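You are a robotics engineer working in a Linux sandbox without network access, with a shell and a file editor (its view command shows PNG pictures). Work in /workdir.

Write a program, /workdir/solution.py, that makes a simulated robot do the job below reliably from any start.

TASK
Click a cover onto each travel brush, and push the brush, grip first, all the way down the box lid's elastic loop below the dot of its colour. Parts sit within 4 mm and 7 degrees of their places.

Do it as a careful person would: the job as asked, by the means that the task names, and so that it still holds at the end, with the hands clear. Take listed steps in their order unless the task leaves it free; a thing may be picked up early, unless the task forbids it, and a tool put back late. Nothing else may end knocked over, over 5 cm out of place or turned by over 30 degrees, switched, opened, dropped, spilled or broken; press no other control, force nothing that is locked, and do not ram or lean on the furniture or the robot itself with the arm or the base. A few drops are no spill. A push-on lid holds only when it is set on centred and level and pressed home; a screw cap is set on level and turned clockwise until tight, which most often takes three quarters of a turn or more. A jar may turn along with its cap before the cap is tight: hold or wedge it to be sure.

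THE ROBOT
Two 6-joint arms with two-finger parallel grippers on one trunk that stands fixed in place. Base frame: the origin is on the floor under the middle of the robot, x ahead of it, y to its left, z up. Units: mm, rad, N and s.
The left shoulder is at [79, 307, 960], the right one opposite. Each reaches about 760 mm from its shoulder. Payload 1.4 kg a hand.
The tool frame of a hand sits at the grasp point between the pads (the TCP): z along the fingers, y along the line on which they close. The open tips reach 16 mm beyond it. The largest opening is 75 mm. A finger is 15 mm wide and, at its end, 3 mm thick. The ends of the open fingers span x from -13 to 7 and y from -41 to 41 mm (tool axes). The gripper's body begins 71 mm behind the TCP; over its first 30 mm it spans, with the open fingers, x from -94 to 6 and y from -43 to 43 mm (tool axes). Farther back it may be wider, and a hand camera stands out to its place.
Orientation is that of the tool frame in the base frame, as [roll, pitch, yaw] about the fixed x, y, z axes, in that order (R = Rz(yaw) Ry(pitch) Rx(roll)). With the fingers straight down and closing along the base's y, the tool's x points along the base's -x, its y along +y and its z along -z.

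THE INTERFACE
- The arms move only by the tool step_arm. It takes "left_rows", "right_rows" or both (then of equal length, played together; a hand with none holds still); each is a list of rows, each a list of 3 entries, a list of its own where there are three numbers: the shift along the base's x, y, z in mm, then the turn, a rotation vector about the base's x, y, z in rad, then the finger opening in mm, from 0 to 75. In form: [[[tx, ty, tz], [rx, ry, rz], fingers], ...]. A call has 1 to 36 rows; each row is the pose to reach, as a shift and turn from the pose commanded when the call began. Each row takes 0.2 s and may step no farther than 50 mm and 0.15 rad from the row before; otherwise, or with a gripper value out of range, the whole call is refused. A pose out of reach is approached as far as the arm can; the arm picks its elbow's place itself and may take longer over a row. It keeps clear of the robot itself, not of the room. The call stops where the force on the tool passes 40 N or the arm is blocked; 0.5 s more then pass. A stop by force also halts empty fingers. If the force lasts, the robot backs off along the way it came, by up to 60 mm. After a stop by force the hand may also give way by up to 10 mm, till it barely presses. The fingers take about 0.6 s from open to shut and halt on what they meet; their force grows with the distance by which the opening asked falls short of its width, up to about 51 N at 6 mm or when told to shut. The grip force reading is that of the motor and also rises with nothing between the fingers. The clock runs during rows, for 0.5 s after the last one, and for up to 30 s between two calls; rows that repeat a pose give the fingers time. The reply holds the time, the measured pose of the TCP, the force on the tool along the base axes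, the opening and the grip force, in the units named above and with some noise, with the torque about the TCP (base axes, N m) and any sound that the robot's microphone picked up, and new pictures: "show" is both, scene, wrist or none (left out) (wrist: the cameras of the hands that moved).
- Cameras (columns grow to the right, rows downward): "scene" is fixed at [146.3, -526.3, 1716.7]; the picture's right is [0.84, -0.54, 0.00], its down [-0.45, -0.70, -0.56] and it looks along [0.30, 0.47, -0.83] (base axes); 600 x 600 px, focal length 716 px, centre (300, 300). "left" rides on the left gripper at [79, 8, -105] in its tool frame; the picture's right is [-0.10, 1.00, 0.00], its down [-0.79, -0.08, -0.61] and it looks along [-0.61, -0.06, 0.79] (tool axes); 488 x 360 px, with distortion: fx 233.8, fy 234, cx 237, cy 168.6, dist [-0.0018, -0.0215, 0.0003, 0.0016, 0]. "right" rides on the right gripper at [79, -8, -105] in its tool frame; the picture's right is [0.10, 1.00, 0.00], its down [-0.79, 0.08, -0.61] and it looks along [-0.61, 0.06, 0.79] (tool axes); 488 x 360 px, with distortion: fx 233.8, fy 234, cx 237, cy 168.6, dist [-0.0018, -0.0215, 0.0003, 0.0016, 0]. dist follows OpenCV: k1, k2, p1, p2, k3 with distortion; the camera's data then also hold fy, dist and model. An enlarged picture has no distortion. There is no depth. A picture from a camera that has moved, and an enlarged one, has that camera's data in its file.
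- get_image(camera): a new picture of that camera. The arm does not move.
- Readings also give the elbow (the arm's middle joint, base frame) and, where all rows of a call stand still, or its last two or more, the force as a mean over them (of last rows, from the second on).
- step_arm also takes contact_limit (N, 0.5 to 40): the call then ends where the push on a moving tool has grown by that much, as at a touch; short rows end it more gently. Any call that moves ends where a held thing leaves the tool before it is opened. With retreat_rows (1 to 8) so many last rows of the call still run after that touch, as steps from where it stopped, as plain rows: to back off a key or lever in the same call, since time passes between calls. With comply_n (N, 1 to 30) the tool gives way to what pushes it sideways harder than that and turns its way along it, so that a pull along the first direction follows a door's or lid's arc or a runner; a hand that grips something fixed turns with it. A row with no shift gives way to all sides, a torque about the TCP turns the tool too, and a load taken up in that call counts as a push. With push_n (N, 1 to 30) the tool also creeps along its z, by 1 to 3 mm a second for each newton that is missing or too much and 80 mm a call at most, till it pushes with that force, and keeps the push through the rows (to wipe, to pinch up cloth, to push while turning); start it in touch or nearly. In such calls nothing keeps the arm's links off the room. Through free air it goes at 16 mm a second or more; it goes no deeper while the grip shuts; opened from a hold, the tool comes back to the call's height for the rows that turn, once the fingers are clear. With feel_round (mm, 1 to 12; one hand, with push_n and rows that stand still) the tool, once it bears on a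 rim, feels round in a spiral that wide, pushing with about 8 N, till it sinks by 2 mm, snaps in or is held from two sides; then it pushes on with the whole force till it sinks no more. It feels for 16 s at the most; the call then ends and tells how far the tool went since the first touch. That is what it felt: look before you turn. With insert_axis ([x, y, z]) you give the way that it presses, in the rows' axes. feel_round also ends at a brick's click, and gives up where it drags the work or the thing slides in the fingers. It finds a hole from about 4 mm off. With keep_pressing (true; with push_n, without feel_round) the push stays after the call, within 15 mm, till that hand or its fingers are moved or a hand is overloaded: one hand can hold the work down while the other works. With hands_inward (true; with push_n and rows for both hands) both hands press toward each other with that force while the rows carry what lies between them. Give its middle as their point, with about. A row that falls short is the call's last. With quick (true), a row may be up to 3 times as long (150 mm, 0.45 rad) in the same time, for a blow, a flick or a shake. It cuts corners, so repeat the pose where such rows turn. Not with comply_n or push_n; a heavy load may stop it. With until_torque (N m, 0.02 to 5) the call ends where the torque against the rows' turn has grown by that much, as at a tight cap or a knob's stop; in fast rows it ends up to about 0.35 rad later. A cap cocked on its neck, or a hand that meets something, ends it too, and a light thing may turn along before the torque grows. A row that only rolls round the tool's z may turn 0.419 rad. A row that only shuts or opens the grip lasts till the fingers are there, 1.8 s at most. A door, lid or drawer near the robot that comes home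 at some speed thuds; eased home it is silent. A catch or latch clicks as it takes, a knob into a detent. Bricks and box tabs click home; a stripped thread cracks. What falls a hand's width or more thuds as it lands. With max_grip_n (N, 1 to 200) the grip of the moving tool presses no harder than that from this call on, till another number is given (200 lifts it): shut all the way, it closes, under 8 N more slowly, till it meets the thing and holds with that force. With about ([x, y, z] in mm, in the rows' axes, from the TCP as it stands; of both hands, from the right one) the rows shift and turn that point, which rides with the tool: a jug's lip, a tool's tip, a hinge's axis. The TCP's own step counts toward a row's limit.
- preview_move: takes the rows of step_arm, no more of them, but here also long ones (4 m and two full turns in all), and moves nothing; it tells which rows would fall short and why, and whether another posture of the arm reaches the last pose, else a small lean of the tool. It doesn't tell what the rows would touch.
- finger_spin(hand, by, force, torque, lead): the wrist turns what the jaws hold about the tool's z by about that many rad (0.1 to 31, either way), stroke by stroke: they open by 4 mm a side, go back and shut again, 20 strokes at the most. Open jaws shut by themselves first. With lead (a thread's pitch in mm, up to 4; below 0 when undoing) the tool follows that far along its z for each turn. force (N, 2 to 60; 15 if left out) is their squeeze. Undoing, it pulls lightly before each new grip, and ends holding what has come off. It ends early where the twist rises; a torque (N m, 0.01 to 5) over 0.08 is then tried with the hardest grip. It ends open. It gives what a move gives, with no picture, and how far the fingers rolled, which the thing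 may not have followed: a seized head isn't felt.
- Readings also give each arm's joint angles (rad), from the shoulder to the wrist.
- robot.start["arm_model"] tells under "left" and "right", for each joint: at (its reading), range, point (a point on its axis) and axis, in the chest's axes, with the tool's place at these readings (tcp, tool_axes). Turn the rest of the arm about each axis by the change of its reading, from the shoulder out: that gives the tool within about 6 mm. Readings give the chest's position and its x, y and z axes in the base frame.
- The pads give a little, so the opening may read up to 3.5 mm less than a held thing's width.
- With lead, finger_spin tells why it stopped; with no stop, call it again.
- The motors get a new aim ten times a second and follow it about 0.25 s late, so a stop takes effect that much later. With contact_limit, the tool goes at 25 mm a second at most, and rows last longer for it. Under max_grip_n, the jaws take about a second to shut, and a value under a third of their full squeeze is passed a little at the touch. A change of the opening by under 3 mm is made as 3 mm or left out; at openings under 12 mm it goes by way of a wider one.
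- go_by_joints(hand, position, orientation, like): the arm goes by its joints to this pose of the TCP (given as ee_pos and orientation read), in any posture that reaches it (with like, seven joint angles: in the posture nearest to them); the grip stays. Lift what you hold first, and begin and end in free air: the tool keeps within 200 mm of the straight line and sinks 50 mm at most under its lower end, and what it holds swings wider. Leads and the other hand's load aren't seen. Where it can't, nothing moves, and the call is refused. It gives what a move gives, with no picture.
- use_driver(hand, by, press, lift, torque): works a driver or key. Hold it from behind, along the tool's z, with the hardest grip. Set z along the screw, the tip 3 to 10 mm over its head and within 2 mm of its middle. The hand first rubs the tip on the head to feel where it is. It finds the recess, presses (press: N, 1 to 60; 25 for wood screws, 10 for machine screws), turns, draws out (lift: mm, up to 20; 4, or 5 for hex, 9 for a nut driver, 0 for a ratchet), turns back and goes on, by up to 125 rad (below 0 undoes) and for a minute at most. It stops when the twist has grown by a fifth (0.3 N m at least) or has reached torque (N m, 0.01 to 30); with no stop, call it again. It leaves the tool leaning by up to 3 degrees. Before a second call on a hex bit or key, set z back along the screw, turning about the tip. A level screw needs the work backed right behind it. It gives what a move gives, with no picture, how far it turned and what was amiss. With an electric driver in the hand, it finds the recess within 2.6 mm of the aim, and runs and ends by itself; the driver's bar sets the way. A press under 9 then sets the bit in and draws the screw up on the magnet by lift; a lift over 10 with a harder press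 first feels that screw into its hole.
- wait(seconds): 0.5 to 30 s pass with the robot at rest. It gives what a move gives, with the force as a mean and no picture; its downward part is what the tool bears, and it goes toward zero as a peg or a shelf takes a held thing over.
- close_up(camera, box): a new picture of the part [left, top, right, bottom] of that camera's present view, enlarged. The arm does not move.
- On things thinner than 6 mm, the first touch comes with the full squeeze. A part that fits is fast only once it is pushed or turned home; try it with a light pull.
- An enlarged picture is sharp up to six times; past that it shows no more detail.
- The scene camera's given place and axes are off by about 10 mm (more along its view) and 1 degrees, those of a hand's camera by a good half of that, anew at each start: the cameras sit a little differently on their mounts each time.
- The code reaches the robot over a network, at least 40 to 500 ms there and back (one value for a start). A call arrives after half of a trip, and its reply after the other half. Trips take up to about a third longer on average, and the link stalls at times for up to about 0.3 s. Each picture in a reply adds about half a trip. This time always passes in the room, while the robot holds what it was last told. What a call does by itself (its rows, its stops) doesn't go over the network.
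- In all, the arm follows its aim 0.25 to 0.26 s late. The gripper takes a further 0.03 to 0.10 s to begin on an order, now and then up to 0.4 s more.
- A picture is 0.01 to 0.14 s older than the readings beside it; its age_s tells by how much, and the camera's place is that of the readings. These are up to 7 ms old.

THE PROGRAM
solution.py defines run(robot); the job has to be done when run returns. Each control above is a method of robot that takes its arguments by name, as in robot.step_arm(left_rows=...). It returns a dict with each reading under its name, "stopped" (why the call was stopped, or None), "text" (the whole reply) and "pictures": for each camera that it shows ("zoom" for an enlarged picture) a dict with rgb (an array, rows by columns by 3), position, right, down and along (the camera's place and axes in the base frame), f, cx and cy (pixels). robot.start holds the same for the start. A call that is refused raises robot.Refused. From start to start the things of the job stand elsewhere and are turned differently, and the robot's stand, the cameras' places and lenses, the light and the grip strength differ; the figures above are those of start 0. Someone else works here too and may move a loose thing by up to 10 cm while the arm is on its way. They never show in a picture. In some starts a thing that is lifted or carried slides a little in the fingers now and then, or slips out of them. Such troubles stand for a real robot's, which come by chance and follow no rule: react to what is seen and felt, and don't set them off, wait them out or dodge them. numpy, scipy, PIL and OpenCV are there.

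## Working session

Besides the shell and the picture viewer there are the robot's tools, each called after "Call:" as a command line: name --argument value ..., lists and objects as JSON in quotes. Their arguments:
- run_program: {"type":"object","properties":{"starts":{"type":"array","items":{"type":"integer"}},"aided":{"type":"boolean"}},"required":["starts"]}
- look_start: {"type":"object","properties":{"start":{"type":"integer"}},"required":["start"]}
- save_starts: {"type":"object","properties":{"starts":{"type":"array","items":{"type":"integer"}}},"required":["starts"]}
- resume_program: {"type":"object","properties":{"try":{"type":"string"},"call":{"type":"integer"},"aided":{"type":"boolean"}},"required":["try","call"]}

Start 0 reads:
clock: 0.0
left_ee_pos: [296.8, 402.2, 959.7]
left_orientation: [-3.136, -0.026, -3.131]
left_contact_force: [-0.8, 0.6, -0.3]
left_wrist_torque: [0.0, 0.0, -0.01]
left_finger_gap: 74.9
left_gripper_force: 0.0
left_joint angles: [-0.349, 0.131, 0.0, 1.772, 1.267, 1.574, -0.339]
left_elbow: [111.0, 319.0, 1222.0]
right_ee_pos: [212.5, -512.8, 1000.6]
right_orientation: [-3.137, -0.021, 3.127]
right_contact_force: [0.8, -0.9, 0.2]
right_wrist_torque: [0.01, 0.0, 0.04]
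right_finger_gap: 74.9
right_gripper_force: 0.0
right_joint angles: [-0.817, 0.079, 0.0, 1.667, 1.407, 1.588, -0.803]
right_elbow: [88.0, -330.0, 1223.0]
chest position: [-0.2, 0.2, 960.1]
chest axes: [[1.0, 0.0, 0.0], [0.0, 1.0, 0.0], [0.0, 0.0, 1.0]]
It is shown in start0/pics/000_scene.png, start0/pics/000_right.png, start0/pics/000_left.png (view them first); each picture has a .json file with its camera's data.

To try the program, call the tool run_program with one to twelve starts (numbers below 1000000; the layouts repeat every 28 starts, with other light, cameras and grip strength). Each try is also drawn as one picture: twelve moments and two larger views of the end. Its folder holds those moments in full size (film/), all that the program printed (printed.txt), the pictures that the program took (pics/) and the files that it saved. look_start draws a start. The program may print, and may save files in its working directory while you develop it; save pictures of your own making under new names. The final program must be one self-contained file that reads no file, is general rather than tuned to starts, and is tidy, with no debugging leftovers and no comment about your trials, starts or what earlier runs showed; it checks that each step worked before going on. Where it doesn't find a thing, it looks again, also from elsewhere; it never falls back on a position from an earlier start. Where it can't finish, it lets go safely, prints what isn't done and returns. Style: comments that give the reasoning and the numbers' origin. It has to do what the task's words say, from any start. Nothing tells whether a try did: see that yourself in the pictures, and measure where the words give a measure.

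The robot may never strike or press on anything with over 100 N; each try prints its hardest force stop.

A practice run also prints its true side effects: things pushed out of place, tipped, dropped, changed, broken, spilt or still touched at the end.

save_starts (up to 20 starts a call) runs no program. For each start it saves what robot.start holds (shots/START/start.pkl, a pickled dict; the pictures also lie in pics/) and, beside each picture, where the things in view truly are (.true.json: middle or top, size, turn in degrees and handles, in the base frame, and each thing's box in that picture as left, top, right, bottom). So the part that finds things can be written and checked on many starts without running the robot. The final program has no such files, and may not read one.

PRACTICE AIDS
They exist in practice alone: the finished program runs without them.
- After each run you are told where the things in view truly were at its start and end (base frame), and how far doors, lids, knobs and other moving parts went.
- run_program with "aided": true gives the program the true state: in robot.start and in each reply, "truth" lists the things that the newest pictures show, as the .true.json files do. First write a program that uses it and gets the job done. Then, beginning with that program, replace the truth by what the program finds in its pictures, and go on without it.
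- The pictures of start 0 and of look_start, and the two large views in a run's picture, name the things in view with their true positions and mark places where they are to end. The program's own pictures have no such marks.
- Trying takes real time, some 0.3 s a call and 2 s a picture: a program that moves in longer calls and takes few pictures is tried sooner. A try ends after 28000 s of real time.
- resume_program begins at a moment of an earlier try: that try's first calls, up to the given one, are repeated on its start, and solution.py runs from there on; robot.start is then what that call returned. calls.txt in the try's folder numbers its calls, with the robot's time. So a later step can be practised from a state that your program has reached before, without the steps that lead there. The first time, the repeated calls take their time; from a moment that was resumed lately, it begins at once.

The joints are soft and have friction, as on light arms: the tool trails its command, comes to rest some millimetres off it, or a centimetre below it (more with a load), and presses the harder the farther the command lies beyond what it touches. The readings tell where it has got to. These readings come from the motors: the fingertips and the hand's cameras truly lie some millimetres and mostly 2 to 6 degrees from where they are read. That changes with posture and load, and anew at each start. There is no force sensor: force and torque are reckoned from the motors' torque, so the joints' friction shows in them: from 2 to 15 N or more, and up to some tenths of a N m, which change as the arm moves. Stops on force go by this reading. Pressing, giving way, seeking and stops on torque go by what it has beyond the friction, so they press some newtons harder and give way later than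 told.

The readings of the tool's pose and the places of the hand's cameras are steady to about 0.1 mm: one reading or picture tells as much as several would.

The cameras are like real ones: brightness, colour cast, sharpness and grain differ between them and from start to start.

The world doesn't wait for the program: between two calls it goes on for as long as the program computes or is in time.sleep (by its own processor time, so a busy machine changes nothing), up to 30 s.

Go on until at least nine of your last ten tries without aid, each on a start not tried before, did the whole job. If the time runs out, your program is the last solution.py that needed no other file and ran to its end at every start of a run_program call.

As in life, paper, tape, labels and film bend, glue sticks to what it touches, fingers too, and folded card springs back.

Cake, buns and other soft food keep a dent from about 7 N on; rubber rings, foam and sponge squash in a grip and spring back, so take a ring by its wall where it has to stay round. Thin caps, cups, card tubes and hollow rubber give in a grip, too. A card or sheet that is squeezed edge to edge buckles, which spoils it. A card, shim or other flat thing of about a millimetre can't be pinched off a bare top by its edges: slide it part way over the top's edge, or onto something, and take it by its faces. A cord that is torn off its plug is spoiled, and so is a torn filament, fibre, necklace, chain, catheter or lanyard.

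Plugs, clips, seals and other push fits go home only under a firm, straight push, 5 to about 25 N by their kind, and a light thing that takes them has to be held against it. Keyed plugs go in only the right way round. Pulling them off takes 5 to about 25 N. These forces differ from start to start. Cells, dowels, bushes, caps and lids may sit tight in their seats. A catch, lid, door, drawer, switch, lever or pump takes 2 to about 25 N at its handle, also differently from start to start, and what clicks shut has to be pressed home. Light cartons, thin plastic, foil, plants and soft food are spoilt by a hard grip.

```bash
cd /workdir; ls -laR . | head -60; cat start0/pics/*.json; nproc; free -g; python3 -V
```

```text
.:
total 16
drwxr-xr-x  4 agent agent 4096 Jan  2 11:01 .
drwxr-xr-x 22 root  root  4096 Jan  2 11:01 ..
drwxr-xr-x  2 agent agent 4096 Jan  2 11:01 pics
drwxr-xr-x  3 agent agent 4096 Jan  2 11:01 start0

./pics:
total 8
drwxr-xr-x 2 agent agent 4096 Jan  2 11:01 .
drwxr-xr-x 4 agent agent 4096 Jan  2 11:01 ..

./start0:
total 12
drwxr-xr-x 3 agent agent 4096 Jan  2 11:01 .
drwxr-xr-x 4 agent agent 4096 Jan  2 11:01 ..
drwxr-xr-x 2 agent agent 4096 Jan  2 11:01 pics

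./start0/pics:
total 1100
drwxr-xr-x 2 agent agent   4096 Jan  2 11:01 .
drwxr-xr-x 3 agent agent   4096 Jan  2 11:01 ..
-rw-r--r-- 1 agent agent    277 Jan  1  1970 000_left.json
-rw-r--r-- 1 agent agent 264896 Jan  1  1970 000_left.png
-rw-r--r-- 1 agent agent    277 Jan  1  1970 000_right.json
-rw-r--r-- 1 agent agent 245633 Jan  1  1970 000_right.png
-rw-r--r-- 1 agent agent    196 Jan  1  1970 000_scene.json
-rw-r--r-- 1 agent agent 592018 Jan  1  1970 000_scene.png
{"position": [220.8, 410.1, 1067.2], "right": [0.0866, 0.9962, -0.0089], "down": [0.8041, -0.0647, 0.5911], "along": [0.5883, -0.0584, -0.8065], "f": 233.8, "cx": 237.0, "cy": 168.6, "fy": 234.0, "dist": [-0.0018, -0.0215, 0.0003, 0.0016, 0], "model": "radial", "age_s": 0.048}{"position": [135.0, -519.5, 1106.5], "right": [-0.0847, 0.9964, -0.0029], "down": [0.8004, 0.0699, 0.5955], "along": [0.5935, 0.0481, -0.8034], "f": 233.8, "cx": 237.0, "cy": 168.6, "fy": 234.0, "dist": [-0.0018, -0.0215, 0.0003, 0.0016, 0], "model": "radial", "age_s": 0.043}{"position": [146.3, -526.3, 1716.7], "right": [0.8405, -0.5418, 0.0], "down": [-0.449, -0.6965, -0.5597], "along": [0.3033, 0.4705, -0.8287], "f": 716.0, "cx": 300.0, "cy": 300.0, "age_s": 0.026}2
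               total        used        free      shared  buff/cache   available
Mem:               3           0           3           0           0           3
Swap:              0           0           0
Python 3.13.15
```

View /workdir/start0/pics/000_scene.png

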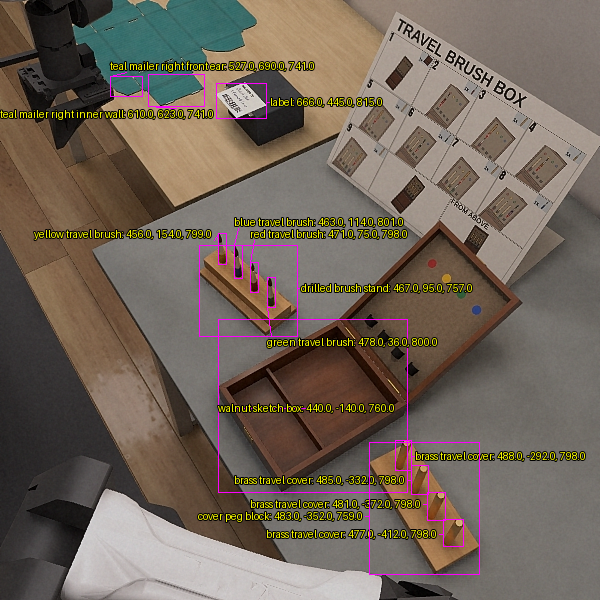

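View /workdir/start0/pics/000_right.png

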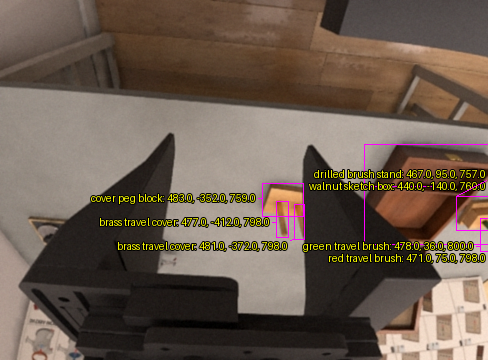

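View /workdir/start0/pics/000_left.png

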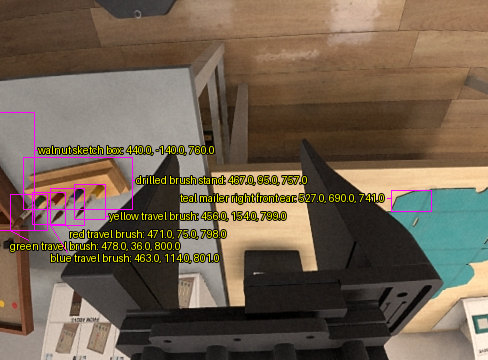

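Call:
save_starts --starts '[0,1,2,3,4,5,6,7,8,9,10,11,12,13]'

```text
shots/0: start.pkl, pics/000_scene.true.json, pics/000_right.true.json, pics/000_left.true.json
shots/1: start.pkl, pics/000_scene.true.json, pics/000_right.true.json, pics/000_left.true.json
shots/2: start.pkl, pics/000_scene.true.json, pics/000_right.true.json, pics/000_left.true.json
shots/3: start.pkl, pics/000_scene.true.json, pics/000_right.true.json, pics/000_left.true.json
shots/4: start.pkl, pics/000_scene.true.json, pics/000_right.true.json, pics/000_left.true.json
shots/5: start.pkl, pics/000_scene.true.json, pics/000_right.true.json, pics/000_left.true.json
shots/6: start.pkl, pics/000_scene.true.json, pics/000_right.true.json, pics/000_left.true.json
shots/7: start.pkl, pics/000_scene.true.json, pics/000_right.true.json, pics/000_left.true.json
shots/8: start.pkl, pics/000_scene.true.json, pics/000_right.true.json, pics/000_left.true.json
shots/9: start.pkl, pics/000_scene.true.json, pics/000_right.true.json, pics/000_left.true.json
shots/10: start.pkl, pics/000_scene.true.json, pics/000_right.true.json, pics/000_left.true.json
shots/11: start.pkl, pics/000_scene.true.json, pics/000_right.true.json, pics/000_left.true.json
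shots/12: start.pkl, pics/000_scene.true.json, pics/000_right.true.json, pics/000_left.true.json
shots/13: start.pkl, pics/000_scene.true.json, pics/000_right.true.json, pics/000_left.true.json
```

```bash
cd /workdir; ls -R shots | head -40; cat shots/0/pics/*scene*.true.json
```

```text
shots:
0
1
10
11
12
13
2
3
4
5
6
7
8
9

shots/0:
pics
start.pkl

shots/0/pics:
000_left.json
000_left.png
000_left.true.json
000_right.json
000_right.png
000_right.true.json
000_scene.json
000_scene.png
000_scene.true.json

shots/1:
pics
start.pkl

shots/1/pics:
000_left.json
000_left.png
000_left.true.json
000_right.json
{"time_s": 0.0, "things": [{"name": "walnut sketch box", "centre": [440.0, -140.0, 760.0], "size": [176.0, 219.0, 40.0], "yaw": -90.0, "tilt": 0, "foot_top_z": [740.0, 780.0], "box": [218, 319, 407, 492]}, {"name": "red travel brush", "centre": [471.0, 75.0, 798.0], "size": [12.0, 12.0, 92.0], "yaw": -80.0, "tilt": 0, "foot_top_z": [752.0, 844.0], "box": [250, 262, 258, 292]}, {"name": "yellow travel brush", "centre": [456.0, 154.0, 799.0], "size": [12.0, 12.0, 94.0], "yaw": -80.0, "tilt": 0, "foot_top_z": [752.0, 846.0], "box": [218, 233, 226, 264]}, {"name": "green travel brush", "centre": [478.0, 36.0, 800.0], "size": [12.0, 12.0, 96.0], "yaw": -80.0, "tilt": 0, "foot_top_z": [752.0, 848.0], "box": [267, 277, 275, 307]}, {"name": "blue travel brush", "centre": [463.0, 114.0, 801.0], "size": [12.0, 12.0, 98.0], "yaw": -80.0, "tilt": 0, "foot_top_z": [752.0, 850.0], "box": [234, 245, 242, 278]}, {"name": "brass travel cover", "centre": [488.0, -292.0, 798.0], "size": [12.0, 12.0, 80.0], "yaw": -95.0, "tilt": 0, "foot_top_z": [758.0, 838.0], "box": [395, 440, 411, 470]}, {"name": "brass travel cover", "centre": [485.0, -332.0, 798.0], "size": [12.0, 12.0, 80.0], "yaw":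 -95.0, "tilt": 0, "foot_top_z": [758.0, 838.0], "box": [411, 465, 428, 494]}, {"name": "brass travel cover", "centre": [481.0, -372.0, 798.0], "size": [12.0, 12.0, 80.0], "yaw": -95.0, "tilt": 0, "foot_top_z": [758.0, 838.0], "box": [427, 492, 445, 520]}, {"name": "brass travel cover", "centre": [477.0, -412.0, 798.0], "size": [12.0, 12.0, 80.0], "yaw": -95.0, "tilt": 0, "foot_top_z": [758.0, 838.0], "box": [443, 519, 463, 546]}, {"name": "label", "centre": [666.0, 445.0, 815.0], "size": [80.0, 66.0, 0.0], "yaw": -90.0, "tilt": 0, "foot_top_z": [815.0, 816.0], "box": [216, 83, 266, 118]}, {"name": "drilled brush stand", "centre": [467.0, 95.0, 757.0], "size": [170.0, 70.0, 34.0], "yaw": -80.0, "tilt": 0, "foot_top_z": [740.0, 774.0], "box": [199, 245, 297, 336]}, {"name": "cover peg block", "centre": [483.0, -352.0, 759.0], "size": [170.0, 70.0, 39.0], "yaw": -95.0, "tilt": 0, "foot_top_z": [740.0, 779.0], "box": [369, 442, 479, 574]}, {"name": "teal mailer right front ear", "centre": [527.0, 690.0, 741.0], "handles": [[531.0, 671.0, 741.0]], "moves": "turns", "axis": [-1.0, 0.0, 0.0], "pivot": [525.0, 715.0, 741.0], "now": -0.0, "shut_open": [90.0, 0.0], "box": [110, 76, 142, 96]}, {"name": "teal mailer right inner wall", "centre": [610.0, 623.0, 741.0], "handles": [[610.0, 604.0, 741.0]], "moves": "turns", "axis": [-1.0, 0.0, 0.0], "pivot": [610.0, 650.0, 741.0], "now": 0.0, "shut_open": [90.0, 0.0], "box": [148, 74, 204, 106]}]}
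```

Call:
save_starts --starts '[14,15,16,17,18,19,20,21,22,23,24,25,26,27]'

```text
shots/14: start.pkl, pics/000_scene.true.json, pics/000_right.true.json, pics/000_left.true.json
shots/15: start.pkl, pics/000_scene.true.json, pics/000_right.true.json, pics/000_left.true.json
shots/16: start.pkl, pics/000_scene.true.json, pics/000_right.true.json, pics/000_left.true.json
shots/17: start.pkl, pics/000_scene.true.json, pics/000_right.true.json, pics/000_left.true.json
shots/18: start.pkl, pics/000_scene.true.json, pics/000_right.true.json, pics/000_left.true.json
shots/19: start.pkl, pics/000_scene.true.json, pics/000_right.true.json, pics/000_left.true.json
shots/20: start.pkl, pics/000_scene.true.json, pics/000_right.true.json, pics/000_left.true.json
shots/21: start.pkl, pics/000_scene.true.json, pics/000_right.true.json, pics/000_left.true.json
shots/22: start.pkl, pics/000_scene.true.json, pics/000_right.true.json, pics/000_left.true.json
shots/23: start.pkl, pics/000_scene.true.json, pics/000_right.true.json, pics/000_left.true.json
shots/24: start.pkl, pics/000_scene.true.json, pics/000_right.true.json, pics/000_left.true.json
shots/25: start.pkl, pics/000_scene.true.json, pics/000_right.true.json, pics/000_left.true.json
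shots/26: start.pkl, pics/000_scene.true.json, pics/000_right.true.json, pics/000_left.true.json
shots/27: start.pkl, pics/000_scene.true.json, pics/000_right.true.json, pics/000_left.true.json
```

```bash
cd /workdir; cat > /tmp/a.py <<'E'
import json,pickle,numpy as np
from PIL import Image
for s in range(28):
    t=json.load(open(f'shots/{s}/pics/000_scene.true.json'))['things']
    print(s)
    for x in t:
        if any(k in x['name'] for k in ('walnut','stand','peg','lid')): print('   ',x['name'],x['centre'],x.get('yaw'),x.get('size'))
    print('    ',[(x['name'][:3],x['size'][2]) for x in t if 'travel' in x['name']])
d=pickle.load(open('shots/0/start.pkl','rb'))
for k,v in d.items():
    if k!='pictures': print(k,v)
print({k:{a:(b if a!='rgb' else b.shape) for a,b in v.items()} for k,v in d['pictures'].items()})
for j in range(0,28,12):
    W=Image.new('RGB',(1800,1350))
    for i,s in enumerate(range(j,min(j+12,28))):
        W.paste(Image.open(f'shots/{s}/pics/000_scene.png').resize((450,450)),(i%4*450,i//4*450))
    W.save(f'/tmp/m{j}.png')
E
python3 /tmp/a.py
```

```text
0
    walnut sketch box [440.0, -140.0, 760.0] -90.0 [176.0, 219.0, 40.0]
    drilled brush stand [467.0, 95.0, 757.0] -80.0 [170.0, 70.0, 34.0]
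    cover peg block [483.0, -352.0, 759.0] -95.0 [170.0, 70.0, 39.0]
     [('red', 92.0), ('yel', 94.0), ('gre', 96.0), ('blu', 98.0), ('bra', 80.0), ('bra', 80.0), ('bra', 80.0), ('bra', 80.0)]
1
    walnut sketch box [340.0, -140.0, 760.0] -90.0 [176.0, 219.0, 40.0]
    cover peg block [353.0, -379.0, 759.0] -86.0 [170.0, 70.0, 39.0]
    walnut box lid [547.0, -140.0, 832.0] None None
     [('red', 92.0), ('yel', 94.0), ('gre', 96.0), ('blu', 98.0), ('bra', 80.0), ('bra', 80.0), ('bra', 80.0), ('bra', 80.0)]
2
    walnut sketch box [290.0, 10.0, 760.0] -90.0 [176.0, 219.0, 40.0]
    cover peg block [297.0, -203.0, 759.0] -88.0 [170.0, 70.0, 39.0]
    drilled brush stand [329.0, 229.0, 757.0] -86.0 [170.0, 70.0, 34.0]
    walnut box lid [497.0, 10.0, 832.0] None None
     [('red', 92.0), ('yel', 94.0), ('gre', 96.0), ('blu', 98.0), ('bra', 80.0), ('bra', 80.0), ('bra', 80.0), ('bra', 80.0)]
3
    walnut sketch box [440.0, -40.0, 760.0] -90.0 [176.0, 219.0, 40.0]
    cover peg block [458.0, -271.0, 759.0] -76.0 [170.0, 70.0, 39.0]
    drilled brush stand [517.0, 194.0, 757.0] -82.0 [170.0, 70.0, 34.0]
    walnut box lid [647.0, -40.0, 832.0] None None
     [('red', 92.0), ('yel', 94.0), ('gre', 96.0), ('blu', 98.0), ('bra', 80.0), ('bra', 80.0), ('bra', 80.0), ('bra', 80.0)]
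4
    walnut sketch box [390.0, 10.0, 760.0] -90.0 [176.0, 219.0, 40.0]
    drilled brush stand [427.0, 245.0, 757.0] -96.0 [170.0, 70.0, 34.0]
    walnut box lid [597.0, 10.0, 832.0] None None
     [('red', 92.0), ('yel', 94.0), ('gre', 96.0), ('blu', 98.0), ('bra', 80.0), ('bra', 80.0), ('bra', 80.0), ('bra', 80.0)]
5
    walnut sketch box [340.0, 10.0, 760.0] -90.0 [176.0, 219.0, 40.0]
    cover peg block [419.0, -230.0, 759.0] -105.0 [170.0, 70.0, 39.0]
    walnut box lid [547.0, 10.0, 832.0] None None
    drilled brush stand [362.0, 227.0, 757.0] -101.0 [170.0, 70.0, 34.0]
     [('red', 92.0), ('yel', 94.0), ('gre', 96.0), ('blu', 98.0), ('bra', 80.0), ('bra', 80.0), ('bra', 80.0), ('bra', 80.0)]
6
    walnut sketch box [340.0, 10.0, 760.0] -90.0 [176.0, 219.0, 40.0]
    cover peg block [378.0, -224.0, 759.0] -86.0 [170.0, 70.0, 39.0]
    drilled brush stand [398.0, 247.0, 757.0] -68.0 [170.0, 70.0, 34.0]
    walnut box lid [547.0, 10.0, 832.0] None None
     [('red', 92.0), ('yel', 94.0), ('gre', 96.0), ('blu', 98.0), ('bra', 80.0), ('bra', 80.0), ('bra', 80.0), ('bra', 80.0)]
7
    walnut sketch box [340.0, -140.0, 760.0] -90.0 [176.0, 219.0, 40.0]
    cover peg block [370.0, -352.0, 759.0] -87.0 [170.0, 70.0, 39.0]
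    drilled brush stand [368.0, 80.0, 757.0] -101.0 [170.0, 70.0, 34.0]
    walnut box lid [547.0, -140.0, 832.0] None None
     [('red', 92.0), ('yel', 94.0), ('gre', 96.0), ('blu', 98.0), ('bra', 80.0), ('bra', 80.0), ('bra', 80.0), ('bra', 80.0)]
8
    walnut sketch box [440.0, -90.0, 760.0] -90.0 [176.0, 219.0, 40.0]
    drilled brush stand [479.0, 123.0, 757.0] -77.0 [170.0, 70.0, 34.0]
    cover peg block [490.0, -310.0, 759.0] -116.0 [170.0, 70.0, 39.0]
     [('red', 92.0), ('yel', 94.0), ('gre', 96.0), ('blu', 98.0), ('bra', 80.0), ('bra', 80.0), ('bra', 80.0), ('bra', 80.0)]
9
    walnut sketch box [340.0, 10.0, 760.0] -90.0 [176.0, 219.0, 40.0]
    cover peg block [363.0, -207.0, 759.0] -76.0 [170.0, 70.0, 39.0]
    drilled brush stand [368.0, 237.0, 757.0] -99.0 [170.0, 70.0, 34.0]
    walnut box lid [547.0, 10.0, 832.0] None None
     [('red', 92.0), ('yel', 94.0), ('gre', 96.0), ('blu', 98.0), ('bra', 80.0), ('bra', 80.0), ('bra', 80.0), ('bra', 80.0)]
10
    walnut sketch box [340.0, 60.0, 760.0] -90.0 [176.0, 219.0, 40.0]
    drilled brush stand [401.0, 296.0, 757.0] -102.0 [170.0, 70.0, 34.0]
    walnut box lid [547.0, 60.0, 832.0] None None
     [('red', 92.0), ('yel', 94.0), ('gre', 96.0), ('blu', 98.0), ('bra', 80.0), ('bra', 80.0), ('bra', 80.0), ('bra', 80.0)]
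11
    walnut sketch box [290.0, -140.0, 760.0] -90.0 [176.0, 219.0, 40.0]
    drilled brush stand [305.0, 79.0, 757.0] -100.0 [170.0, 70.0, 34.0]
    cover peg block [337.0, -365.0, 759.0] -67.0 [170.0, 70.0, 39.0]
    walnut box lid [497.0, -140.0, 832.0] None None
     [('red', 92.0), ('yel', 94.0), ('gre', 96.0), ('blu', 98.0), ('bra', 80.0), ('bra', 80.0), ('bra', 80.0), ('bra', 80.0)]
12
    walnut sketch box [440.0, -90.0, 760.0] -90.0 [176.0, 219.0, 40.0]
    cover peg block [482.0, -315.0, 759.0] -95.0 [170.0, 70.0, 39.0]
    drilled brush stand [488.0, 139.0, 757.0] -95.0 [170.0, 70.0, 34.0]
     [('red', 92.0), ('yel', 94.0), ('gre', 96.0), ('blu', 98.0), ('bra', 80.0), ('bra', 80.0), ('bra', 80.0), ('bra', 80.0)]
13
    walnut sketch box [390.0, 10.0, 760.0] -90.0 [176.0, 219.0, 40.0]
    cover peg block [415.0, -226.0, 759.0] -68.0 [170.0, 70.0, 39.0]
    drilled brush stand [446.0, 237.0, 757.0] -95.0 [170.0, 70.0, 34.0]
    walnut box lid [597.0, 10.0, 832.0] None None
     [('red', 92.0), ('yel', 94.0), ('gre', 96.0), ('blu', 98.0), ('bra', 80.0), ('bra', 80.0), ('bra', 80.0), ('bra', 80.0)]
14
    walnut sketch box [390.0, -40.0, 760.0] -90.0 [176.0, 219.0, 40.0]
    cover peg block [447.0, -252.0, 759.0] -85.0 [170.0, 70.0, 39.0]
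    drilled brush stand [458.0, 186.0, 757.0] -80.0 [170.0, 70.0, 34.0]
     [('red', 92.0), ('yel', 94.0), ('gre', 96.0), ('blu', 98.0), ('bra', 80.0), ('bra', 80.0), ('bra', 80.0), ('bra', 80.0)]
15
    walnut sketch box [390.0, 10.0, 760.0] -90.0 [176.0, 219.0, 40.0]
    drilled brush stand [436.0, 238.0, 757.0] -97.0 [170.0, 70.0, 34.0]
    cover peg block [466.0, -207.0, 759.0] -96.0 [170.0, 70.0, 39.0]
    walnut box lid [597.0, 10.0, 832.0] None None
     [('red', 92.0), ('yel', 94.0), ('gre', 96.0), ('blu', 98.0), ('bra', 80.0), ('bra', 80.0), ('bra', 80.0), ('bra', 80.0)]
16
    walnut sketch box [340.0, -40.0, 760.0] -90.0 [176.0, 219.0, 40.0]
    drilled brush stand [412.0, 172.0, 757.0] -96.0 [170.0, 70.0, 34.0]
    cover peg block [375.0, -260.0, 759.0] -63.0 [170.0, 70.0, 39.0]
    walnut box lid [547.0, -40.0, 832.0] None None
     [('red', 92.0), ('yel', 94.0), ('gre', 96.0), ('blu', 98.0), ('bra', 80.0), ('bra', 80.0), ('bra', 80.0), ('bra', 80.0)]
17
    walnut sketch box [290.0, -90.0, 760.0] -90.0 [176.0, 219.0, 40.0]
    cover peg block [349.0, -324.0, 759.0] -96.0 [170.0, 70.0, 39.0]
    drilled brush stand [313.0, 145.0, 757.0] -83.0 [170.0, 70.0, 34.0]
    walnut box lid [497.0, -90.0, 832.0] None None
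     [('red', 92.0), ('yel', 94.0), ('gre', 96.0), ('blu', 98.0), ('bra', 80.0), ('bra', 80.0), ('bra', 80.0), ('bra', 80.0)]
18
    walnut sketch box [440.0, -40.0, 760.0] -90.0 [176.0, 219.0, 40.0]
    cover peg block [459.0, -273.0, 759.0] -80.0 [170.0, 70.0, 39.0]
    drilled brush stand [507.0, 194.0, 757.0] -80.0 [170.0, 70.0, 34.0]
    walnut box lid [647.0, -40.0, 832.0] None None
     [('red', 92.0), ('yel', 94.0), ('gre', 96.0), ('blu', 98.0), ('bra', 80.0), ('bra', 80.0), ('bra', 80.0), ('bra', 80.0)]
19
    walnut sketch box [340.0, 10.0, 760.0] -90.0 [176.0, 219.0, 40.0]
    drilled brush stand [372.0, 250.0, 757.0] -67.0 [170.0, 70.0, 34.0]
    cover peg block [398.0, -218.0, 759.0] -106.0 [170.0, 70.0, 39.0]
    walnut box lid [547.0, 10.0, 832.0] None None
     [('red', 92.0), ('yel', 94.0), ('gre', 96.0), ('blu', 98.0), ('bra', 80.0), ('bra', 80.0), ('bra', 80.0), ('bra', 80.0)]
20
    walnut sketch box [290.0, -90.0, 760.0] -90.0 [176.0, 219.0, 40.0]
    cover peg block [356.0, -320.0, 759.0] -88.0 [170.0, 70.0, 39.0]
    walnut box lid [497.0, -90.0, 832.0] None None
    drilled brush stand [354.0, 134.0, 757.0] -69.0 [170.0, 70.0, 34.0]
     [('red', 92.0), ('yel', 94.0), ('gre', 96.0), ('blu', 98.0), ('bra', 80.0), ('bra', 80.0), ('bra', 80.0), ('bra', 80.0)]
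21
    walnut sketch box [340.0, 10.0, 760.0] -90.0 [176.0, 219.0, 40.0]
    cover peg block [387.0, -209.0, 759.0] -75.0 [170.0, 70.0, 39.0]
    walnut box lid [547.0, 10.0, 832.0] None None
    drilled brush stand [358.0, 244.0, 757.0] -96.0 [170.0, 70.0, 34.0]
     [('red', 92.0), ('yel', 94.0), ('gre', 96.0), ('blu', 98.0), ('bra', 80.0), ('bra', 80.0), ('bra', 80.0), ('bra', 80.0)]
22
    walnut sketch box [390.0, -40.0, 760.0] -90.0 [176.0, 219.0, 40.0]
    cover peg block [452.0, -276.0, 759.0] -88.0 [170.0, 70.0, 39.0]
    walnut box lid [597.0, -40.0, 832.0] None None
    drilled brush stand [442.0, 192.0, 757.0] -80.0 [170.0, 70.0, 34.0]
     [('red', 92.0), ('yel', 94.0), ('gre', 96.0), ('blu', 98.0), ('bra', 80.0), ('bra', 80.0), ('bra', 80.0), ('bra', 80.0)]
23
    walnut sketch box [390.0, 10.0, 760.0] -90.0 [176.0, 219.0, 40.0]
    cover peg block [461.0, -213.0, 759.0] -88.0 [170.0, 70.0, 39.0]
    walnut box lid [597.0, 10.0, 832.0] None None
    drilled brush stand [413.0, 243.0, 757.0] -84.0 [170.0, 70.0, 34.0]
     [('red', 92.0), ('yel', 94.0), ('gre', 96.0), ('blu', 98.0), ('bra', 80.0), ('bra', 80.0), ('bra', 80.0), ('bra', 80.0)]
24
    walnut sketch box [390.0, 10.0, 760.0] -90.0 [176.0, 219.0, 40.0]
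    drilled brush stand [430.0, 229.0, 757.0] -87.0 [170.0, 70.0, 34.0]
    cover peg block [411.0, -209.0, 759.0] -81.0 [170.0, 70.0, 39.0]
     [('red', 92.0), ('yel', 94.0), ('gre', 96.0), ('blu', 98.0), ('bra', 80.0), ('bra', 80.0), ('bra', 80.0), ('bra', 80.0)]
25
    walnut sketch box [440.0, 10.0, 760.0] -90.0 [176.0, 219.0, 40.0]
    drilled brush stand [483.0, 225.0, 757.0] -108.0 [170.0, 70.0, 34.0]
    cover peg block [505.0, -219.0, 759.0] -95.0 [170.0, 70.0, 39.0]
     [('red', 92.0), ('yel', 94.0), ('gre', 96.0), ('blu', 98.0), ('bra', 80.0), ('bra', 80.0), ('bra', 80.0), ('bra', 80.0)]
26
    walnut sketch box [440.0, 10.0, 760.0] -90.0 [176.0, 219.0, 40.0]
    cover peg block [473.0, -230.0, 759.0] -74.0 [170.0, 70.0, 39.0]
    drilled brush stand [511.0, 233.0, 757.0] -90.0 [170.0, 70.0, 34.0]
     [('red', 92.0), ('yel', 94.0), ('gre', 96.0), ('blu', 98.0), ('bra', 80.0), ('bra', 80.0), ('bra', 80.0), ('bra', 80.0)]
27
    walnut sketch box [490.0, -90.0, 760.0] -90.0 [176.0, 219.0, 40.0]
    cover peg block [536.0, -305.0, 759.0] -105.0 [170.0, 70.0, 39.0]
    drilled brush stand [547.0, 137.0, 757.0] -59.0 [170.0, 70.0, 34.0]
     [('red', 92.0), ('yel', 94.0), ('gre', 96.0), ('blu', 98.0), ('bra', 80.0), ('bra', 80.0), ('bra', 80.0), ('bra', 80.0)]
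stopped None
text clock: 0.0
left_ee_pos: [296.8, 402.2, 959.7]
left_orientation: [-3.136, -0.026, -3.131]
left_contact_force: [-0.8, 0.6, -0.3]
left_wrist_torque: [0.0, 0.0, -0.01]
left_finger_gap: 74.9
left_gripper_force: 0.0
left_joint angles: [-0.349, 0.131, 0.0, 1.772, 1.267, 1.574, -0.339]
left_elbow: [111.0, 319.0, 1222.0]
right_ee_pos: [212.5, -512.8, 1000.6]
right_orientation: [-3.137, -0.021, 3.127]
right_contact_force: [0.8, -0.9, 0.2]
right_wrist_torque: [0.01, 0.0, 0.04]
right_finger_gap: 74.9
right_gripper_force: 0.0
right_joint angles: [-0.817, 0.079, 0.0, 1.667, 1.407, 1.588, -0.803]
right_elbow: [88.0, -330.0, 1223.0]
chest position: [-0.2, 0.2, 960.1]
chest axes: [[1.0, 0.0, 0.0], [0.0, 1.0, 0.0], [0.0, 0.0, 1.0]]
clock 0.0
left_ee_pos [296.8, 402.2, 959.7]
left_orientation [-3.136, -0.026, -3.131]
left_contact_force [-0.8, 0.6, -0.3]
left_wrist_torque [0.0, 0.0, -0.01]
left_finger_gap 74.9
left_gripper_force 0.0
left_joint angles [-0.349, 0.131, 0.0, 1.772, 1.267, 1.574, -0.339]
left_elbow [111.0, 319.0, 1222.0]
right_ee_pos [212.5, -512.8, 1000.6]
right_orientation [-3.137, -0.021, 3.127]
right_contact_force [0.8, -0.9, 0.2]
right_wrist_torque [0.01, 0.0, 0.04]
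right_finger_gap 74.9
right_gripper_force 0.0
right_joint angles [-0.817, 0.079, 0.0, 1.667, 1.407, 1.588, -0.803]
right_elbow [88.0, -330.0, 1223.0]
chest position [-0.2, 0.2, 960.1]
chest axes [[1.0, 0.0, 0.0], [0.0, 1.0, 0.0], [0.0, 0.0, 1.0]]
arm_model {'left': {'at': [-0.34889, 0.13073, 0.0, 1.77186, 1.26641, 1.57429, -0.3379], 'range': [[-2.58309, 3.01942], [-1.53589, 2.05949], [0.0, 0.0], [0.03491, 3.05433], [-1.53589, 1.53589], [0.03491, 3.10669], [-2.05949, 2.05949]], 'point': [[60.0, 300.0, -40.9], [78.8, 306.8, 0.0], [78.8, 306.8, 0.0], [111.1, 318.6, 261.8], [347.2, 404.4, 238.7], [382.4, 417.3, 163.7], [344.3, 403.6, 129.4]], 'axis': [[0.0, 0.0, -1.0], [-0.3418, 0.9398, 0.0], [0.0, 0.0, 0.0], [-0.3418, 0.9398, 0.0], [-0.3418, 0.9398, 0.0], [0.9394, 0.3417, -0.0273], [0.0268, 0.0061, 0.9996]], 'slides': [False, False, False, False, False, False, False], 'tcp': [296.8, 402.3, -0.3], 'tool_axes': [[-0.9996, -0.0109, 0.0269], [-0.0111, 0.9999, -0.0058], [-0.0268, -0.0061, -0.9996]]}, 'right': {'at': [-0.81647, 0.07871, 0.0, 1.66627, 1.40761, 1.5886, -0.80303], 'range': [[-2.58309, 3.01942], [-1.53589, 2.05949], [0.0, 0.0], [0.03491, 3.05433], [-1.53589, 1.53589], [0.03491, 3.10669], [-2.05949, 2.05949]], 'point': [[60.0, -300.0, -40.9], [73.7, -314.6, 0.0], [73.7, -314.6, 0.0], [87.9, -329.7, 263.2], [260.3, -513.1, 279.8], [286.8, -541.3, 205.4], [259.0, -512.7, 170.5]], 'axis': [[0.0, 0.0, 1.0], [0.7287, 0.6848, 0.0], [0.0, 0.0, 0.0], [0.7287, 0.6848, 0.0], [0.7287, 0.6848, 0.0], [-0.6848, 0.7287, 0.0109], [-0.0205, -0.0043, -0.9998]], 'slides': [False, False, False, False, False, False, False], 'tcp': [212.3, -512.6, 40.5], 'tool_axes': [[-0.9997, 0.0133, 0.0204], [0.0132, 0.9999, -0.0046], [-0.0205, -0.0043, -0.9998]]}}
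{'scene': {'position': array([ 146.3, -526.3, 1716.7]), 'right': array([ 0.8405, -0.5418,  0.    ]), 'down': array([-0.449 , -0.6965, -0.5597]), 'along': array([ 0.3033,  0.4705, -0.8287]), 'f': 716.0, 'cx': 300.0, 'cy': 300.0, 'age_s': 0.026, 'rgb': (600, 600, 3)}, 'right': {'position': array([ 135. , -519.5, 1106.5]), 'right': array([-0.0847,  0.9964, -0.0029]), 'down': array([0.8004, 0.0699, 0.5955]), 'along': array([ 0.5935,  0.0481, -0.8034]), 'f': 233.8, 'cx': 237.0, 'cy': 168.6, 'fy': 234.0, 'dist': array([-0.0018, -0.0215,  0.0003,  0.0016,  0.    ]), 'model': 'radial', 'age_s': 0.043, 'rgb': (360, 488, 3)}, 'left': {'position': array([ 220.8,  410.1, 1067.2]), 'right': array([ 0.0866,  0.9962, -0.0089]), 'down': array([ 0.8041, -0.0647,  0.5911]), 'along': array([ 0.5883, -0.0584, -0.8065]), 'f': 233.8, 'cx': 237.0, 'cy': 168.6, 'fy': 234.0, 'dist': array([-0.0018, -0.0215,  0.0003,  0.0016,  0.    ]), 'model': 'radial', 'age_s': 0.048, 'rgb': (360, 488, 3)}}
```

View /tmp/m0.png

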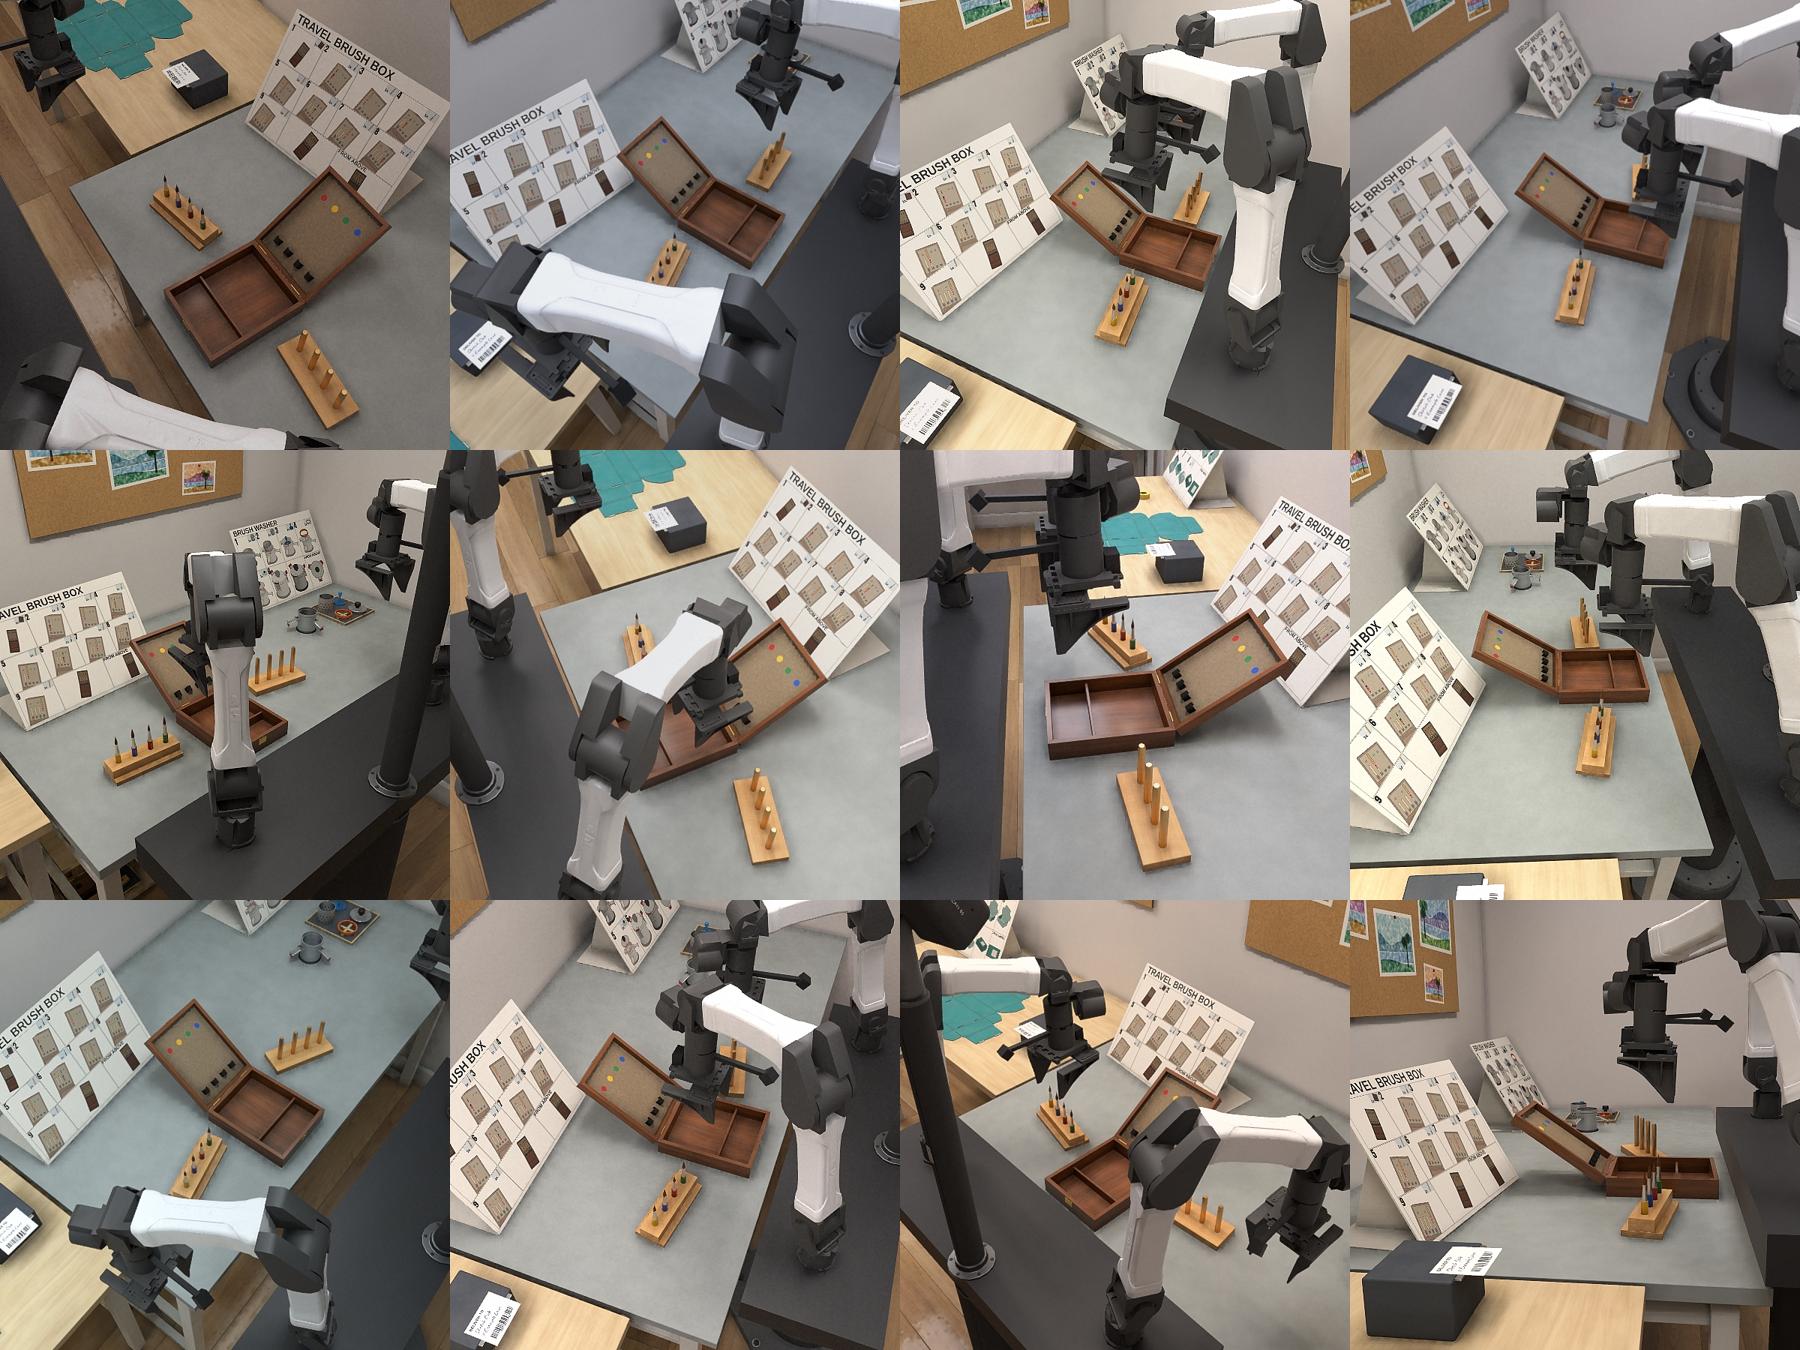

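```bash
cd /workdir; python3 -c "
import json
for s in (1,2):
  for x in json.load(open(f'shots/{s}/pics/000_scene.true.json'))['things']:
    if 'lid' in x['name']: print(x)
"
cat > solution.py <<'E'
from PIL import Image
def run(robot):
    for n,b in dict(sheet=[320,0,600,280],s1=[350,20,480,150],s2=[440,60,570,190],s3=[320,100,450,230],s4=[410,130,540,260],lid=[330,215,530,415],loops=[340,300,440,400],stand=[190,225,310,345],cov=[360,430,500,570]).items():
        r=robot.close_up(camera='scene',box=b)
        print(n,{k:(v if k!='rgb' else v.shape) for k,v in r['pictures']['zoom'].items()}, r['clock'] if 'clock' in r else None)
        Image.fromarray(r['pictures']['zoom']['rgb']).save(f'z_{n}.png')
    print(r['text'])
E
```

```text
{'name': 'walnut box lid', 'centre': [547.0, -140.0, 832.0], 'handles': [[631.0, -185.0, 896.0]], 'moves': 'turns', 'axis': [0.0, 1.0, 0.0], 'pivot': [450.0, -140.0, 780.0], 'now': 145.0, 'shut_open': [0.0, 145.0], 'box': [221, 154, 352, 293]}
{'name': 'walnut box lid', 'centre': [497.0, 10.0, 832.0], 'handles': [[581.0, -35.0, 896.0]], 'moves': 'turns', 'axis': [0.0, 1.0, 0.0], 'pivot': [400.0, 10.0, 780.0], 'now': 145.0, 'shut_open': [0.0, 145.0], 'box': [199, 214, 327, 342]}
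```

Call:
run_program --starts '[0]' --aided true

```text
start 0: the program ran to its end; ended at 5 s after 9 calls; force stops 0; side effects: none; picture: runs/003_start0/film.png
truly, at the start (base frame, mm): walnut sketch box middle [440.0, -140.0, 760.0], turned -90.0 degrees; red travel brush middle [471.0, 75.0, 798.0], turned -80.0 degrees; yellow travel brush middle [456.0, 154.0, 799.0], turned -80.0 degrees; green travel brush middle [478.0, 36.0, 800.0], turned -80.0 degrees; blue travel brush middle [463.0, 114.0, 801.0], turned -80.0 degrees; brass travel cover middle [488.0, -292.0, 798.0], turned -95.0 degrees; brass travel cover middle [485.0, -332.0, 798.0], turned -95.0 degrees; brass travel cover middle [481.0, -372.0, 798.0], turned -95.0 degrees; brass travel cover middle [477.0, -412.0, 798.0], turned -95.0 degrees; label middle [666.0, 445.0, 815.0], turned -90.0 degrees; drilled brush stand middle [467.0, 95.0, 757.0], turned -80.0 degrees; cover peg block middle [483.0, -352.0, 759.0], turned -95.0 degrees; teal mailer right front ear middle [527.0, 690.0, 741.0], turned to -0.0 degrees (shut 90.0, open 0.0); teal mailer right inner wall middle [610.0, 623.0, 741.0], turned to 0.0 degrees (shut 90.0, open 0.0)
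truly, at the end (base frame, mm): walnut sketch box middle [440.0, -140.0, 760.0], turned -90.0 degrees; red travel brush middle [471.0, 75.0, 798.0], turned -80.0 degrees; yellow travel brush middle [456.0, 154.0, 799.0], turned -80.0 degrees; green travel brush middle [478.0, 36.0, 800.0], turned -80.0 degrees; blue travel brush middle [463.0, 114.0, 801.0], turned -80.0 degrees; brass travel cover middle [488.0, -292.0, 798.0], turned -95.0 degrees; brass travel cover middle [485.0, -332.0, 798.0], turned -95.0 degrees; brass travel cover middle [481.0, -372.0, 798.0], turned -95.0 degrees; brass travel cover middle [477.0, -412.0, 798.0], turned -95.0 degrees; label middle [666.0, 445.0, 815.0], turned -90.0 degrees; drilled brush stand middle [467.0, 95.0, 757.0], turned -80.0 degrees; cover peg block middle [483.0, -352.0, 759.0], turned -95.0 degrees; teal mailer right front ear middle [527.0, 690.0, 741.0], turned to -0.0 degrees (shut 90.0, open 0.0); teal mailer right inner wall middle [610.0, 623.0, 741.0], turned to 0.0 degrees (shut 90.0, open 0.0)
truly, parts that move: teal mailer right front ear turns from 90 (shut) to 0 (open) degrees: -0 at the start, -0 to -0 on the way, -0 at the end; teal mailer right inner wall turns from 90 (shut) to 0 (open) degrees: 0 at the start, 0 to 0 on the way, 0 at the end
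sheet {'position': array([ 146.3, -526.3, 1716.7]), 'right': array([ 0.8405, -0.5418,  0.    ]), 'down': array([-0.449 , -0.6965, -0.5597]), 'along': array([ 0.3033,  0.4705, -0.8287]), 'f': 1534.2, 'cx': -42.9, 'cy': 642.9, 'age_s': 0.033, 'rgb': (600, 600, 3)} None
s1 {'position': array([ 146.3, -526.3, 1716.7]), 'right': array([ 0.8405, -0.5418,  0.    ]), 'down': array([-0.449 , -0.6965, -0.5597]), 'along': array([ 0.3033,  0.4705, -0.8287]), 'f': 3304.4, 'cx': -230.8, 'cy': 1292.3, 'age_s': 0.039, 'rgb': (600, 600, 3)} None
s2 {'position': array([ 146.3, -526.3, 1716.7]), 'right': array([ 0.8405, -0.5418,  0.    ]), 'down': array([-0.449 , -0.6965, -0.5597]), 'along': array([ 0.3033,  0.4705, -0.8287]), 'f': 3304.4, 'cx': -646.2, 'cy': 1107.7, 'age_s': 0.024, 'rgb': (600, 600, 3)} None
s3 {'position': array([ 146.3, -526.3, 1716.7]), 'right': array([ 0.8405, -0.5418,  0.    ]), 'down': array([-0.449 , -0.6965, -0.5597]), 'along': array([ 0.3033,  0.4705, -0.8287]), 'f': 3304.4, 'cx': -92.3, 'cy': 923.1, 'age_s': 0.043, 'rgb': (600, 600, 3)} None
s4 {'position': array([ 146.3, -526.3, 1716.7]), 'right': array([ 0.8405, -0.5418,  0.    ]), 'down': array([-0.449 , -0.6965, -0.5597]), 'along': array([ 0.3033,  0.4705, -0.8287]), 'f': 3304.4, 'cx': -507.7, 'cy': 784.6, 'age_s': 0.028, 'rgb': (600, 600, 3)} None
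lid {'position': array([ 146.3, -526.3, 1716.7]), 'right': array([ 0.8405, -0.5418,  0.    ]), 'down': array([-0.449 , -0.6965, -0.5597]), 'along': array([ 0.3033,  0.4705, -0.8287]), 'f': 2147.9, 'cx': -90.0, 'cy': 255.0, 'age_s': 0.04, 'rgb': (600, 600, 3)} None
loops {'position': array([ 146.3, -526.3, 1716.7]), 'right': array([ 0.8405, -0.5418,  0.    ]), 'down': array([-0.449 , -0.6965, -0.5597]), 'along': array([ 0.3033,  0.4705, -0.8287]), 'f': 4295.7, 'cx': -240.0, 'cy': 0.0, 'age_s': 0.055, 'rgb': (600, 600, 3)} None
stand {'position': array([ 146.3, -526.3, 1716.7]), 'right': array([ 0.8405, -0.5418,  0.    ]), 'down': array([-0.449 , -0.6965, -0.5597]), 'along': array([ 0.3033,  0.4705, -0.8287]), 'f': 3579.8, 'cx': 550.0, 'cy': 375.0, 'age_s': 0.048, 'rgb': (600, 600, 3)} None
cov {'position': array([ 146.3, -526.3, 1716.7]), 'right': array([ 0.8405, -0.5418,  0.    ]), 'down': array([-0.449 , -0.6965, -0.5597]), 'along': array([ 0.3033,  0.4705, -0.8287]), 'f': 3068.4, 'cx': -257.1, 'cy': -557.1, 'age_s': 0.04, 'rgb': (600, 600, 3)} None
4.29 times; it has an f, cx and cy of its own
```

```bash
cd /workdir; ls -R runs/003_start0 | head -60; cd runs/003_start0; python3 -c "
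from PIL import Image
import glob
fs=['sheet','s1','s2','s3','s4','lid','loops','stand','cov']
W=Image.new('RGB',(1800,1800))
for i,f in enumerate(fs):
    p=glob.glob('**/z_%s.png'%f,recursive=True)[0]
    W.paste(Image.open(p),(i%3*600,i//3*600))
W.save('/tmp/m.png')"
```

```text
runs/003_start0:
calls.txt
film
film.png
pics
printed.txt
solution.py
z_cov.png
z_lid.png
z_loops.png
z_s1.png
z_s2.png
z_s3.png
z_s4.png
z_sheet.png
z_stand.png

runs/003_start0/film:
00_0s.png
01_0s.png
02_0s.png
03_0s.png
04_0s.png
05_0s.png
06_5s.png
07_5s.png
08_5s.png
09_5s.png
10_5s.png
11_5s.png

runs/003_start0/pics:
000_left.json
000_left.png
000_right.json
000_right.png
000_scene.json
000_scene.png
001_zoom.json
001_zoom.png
002_zoom.json
002_zoom.png
003_zoom.json
003_zoom.png
004_zoom.json
004_zoom.png
005_zoom.json
005_zoom.png
006_zoom.json
006_zoom.png
007_zoom.json
007_zoom.png
008_zoom.json
008_zoom.png
009_zoom.json
009_zoom.png
```

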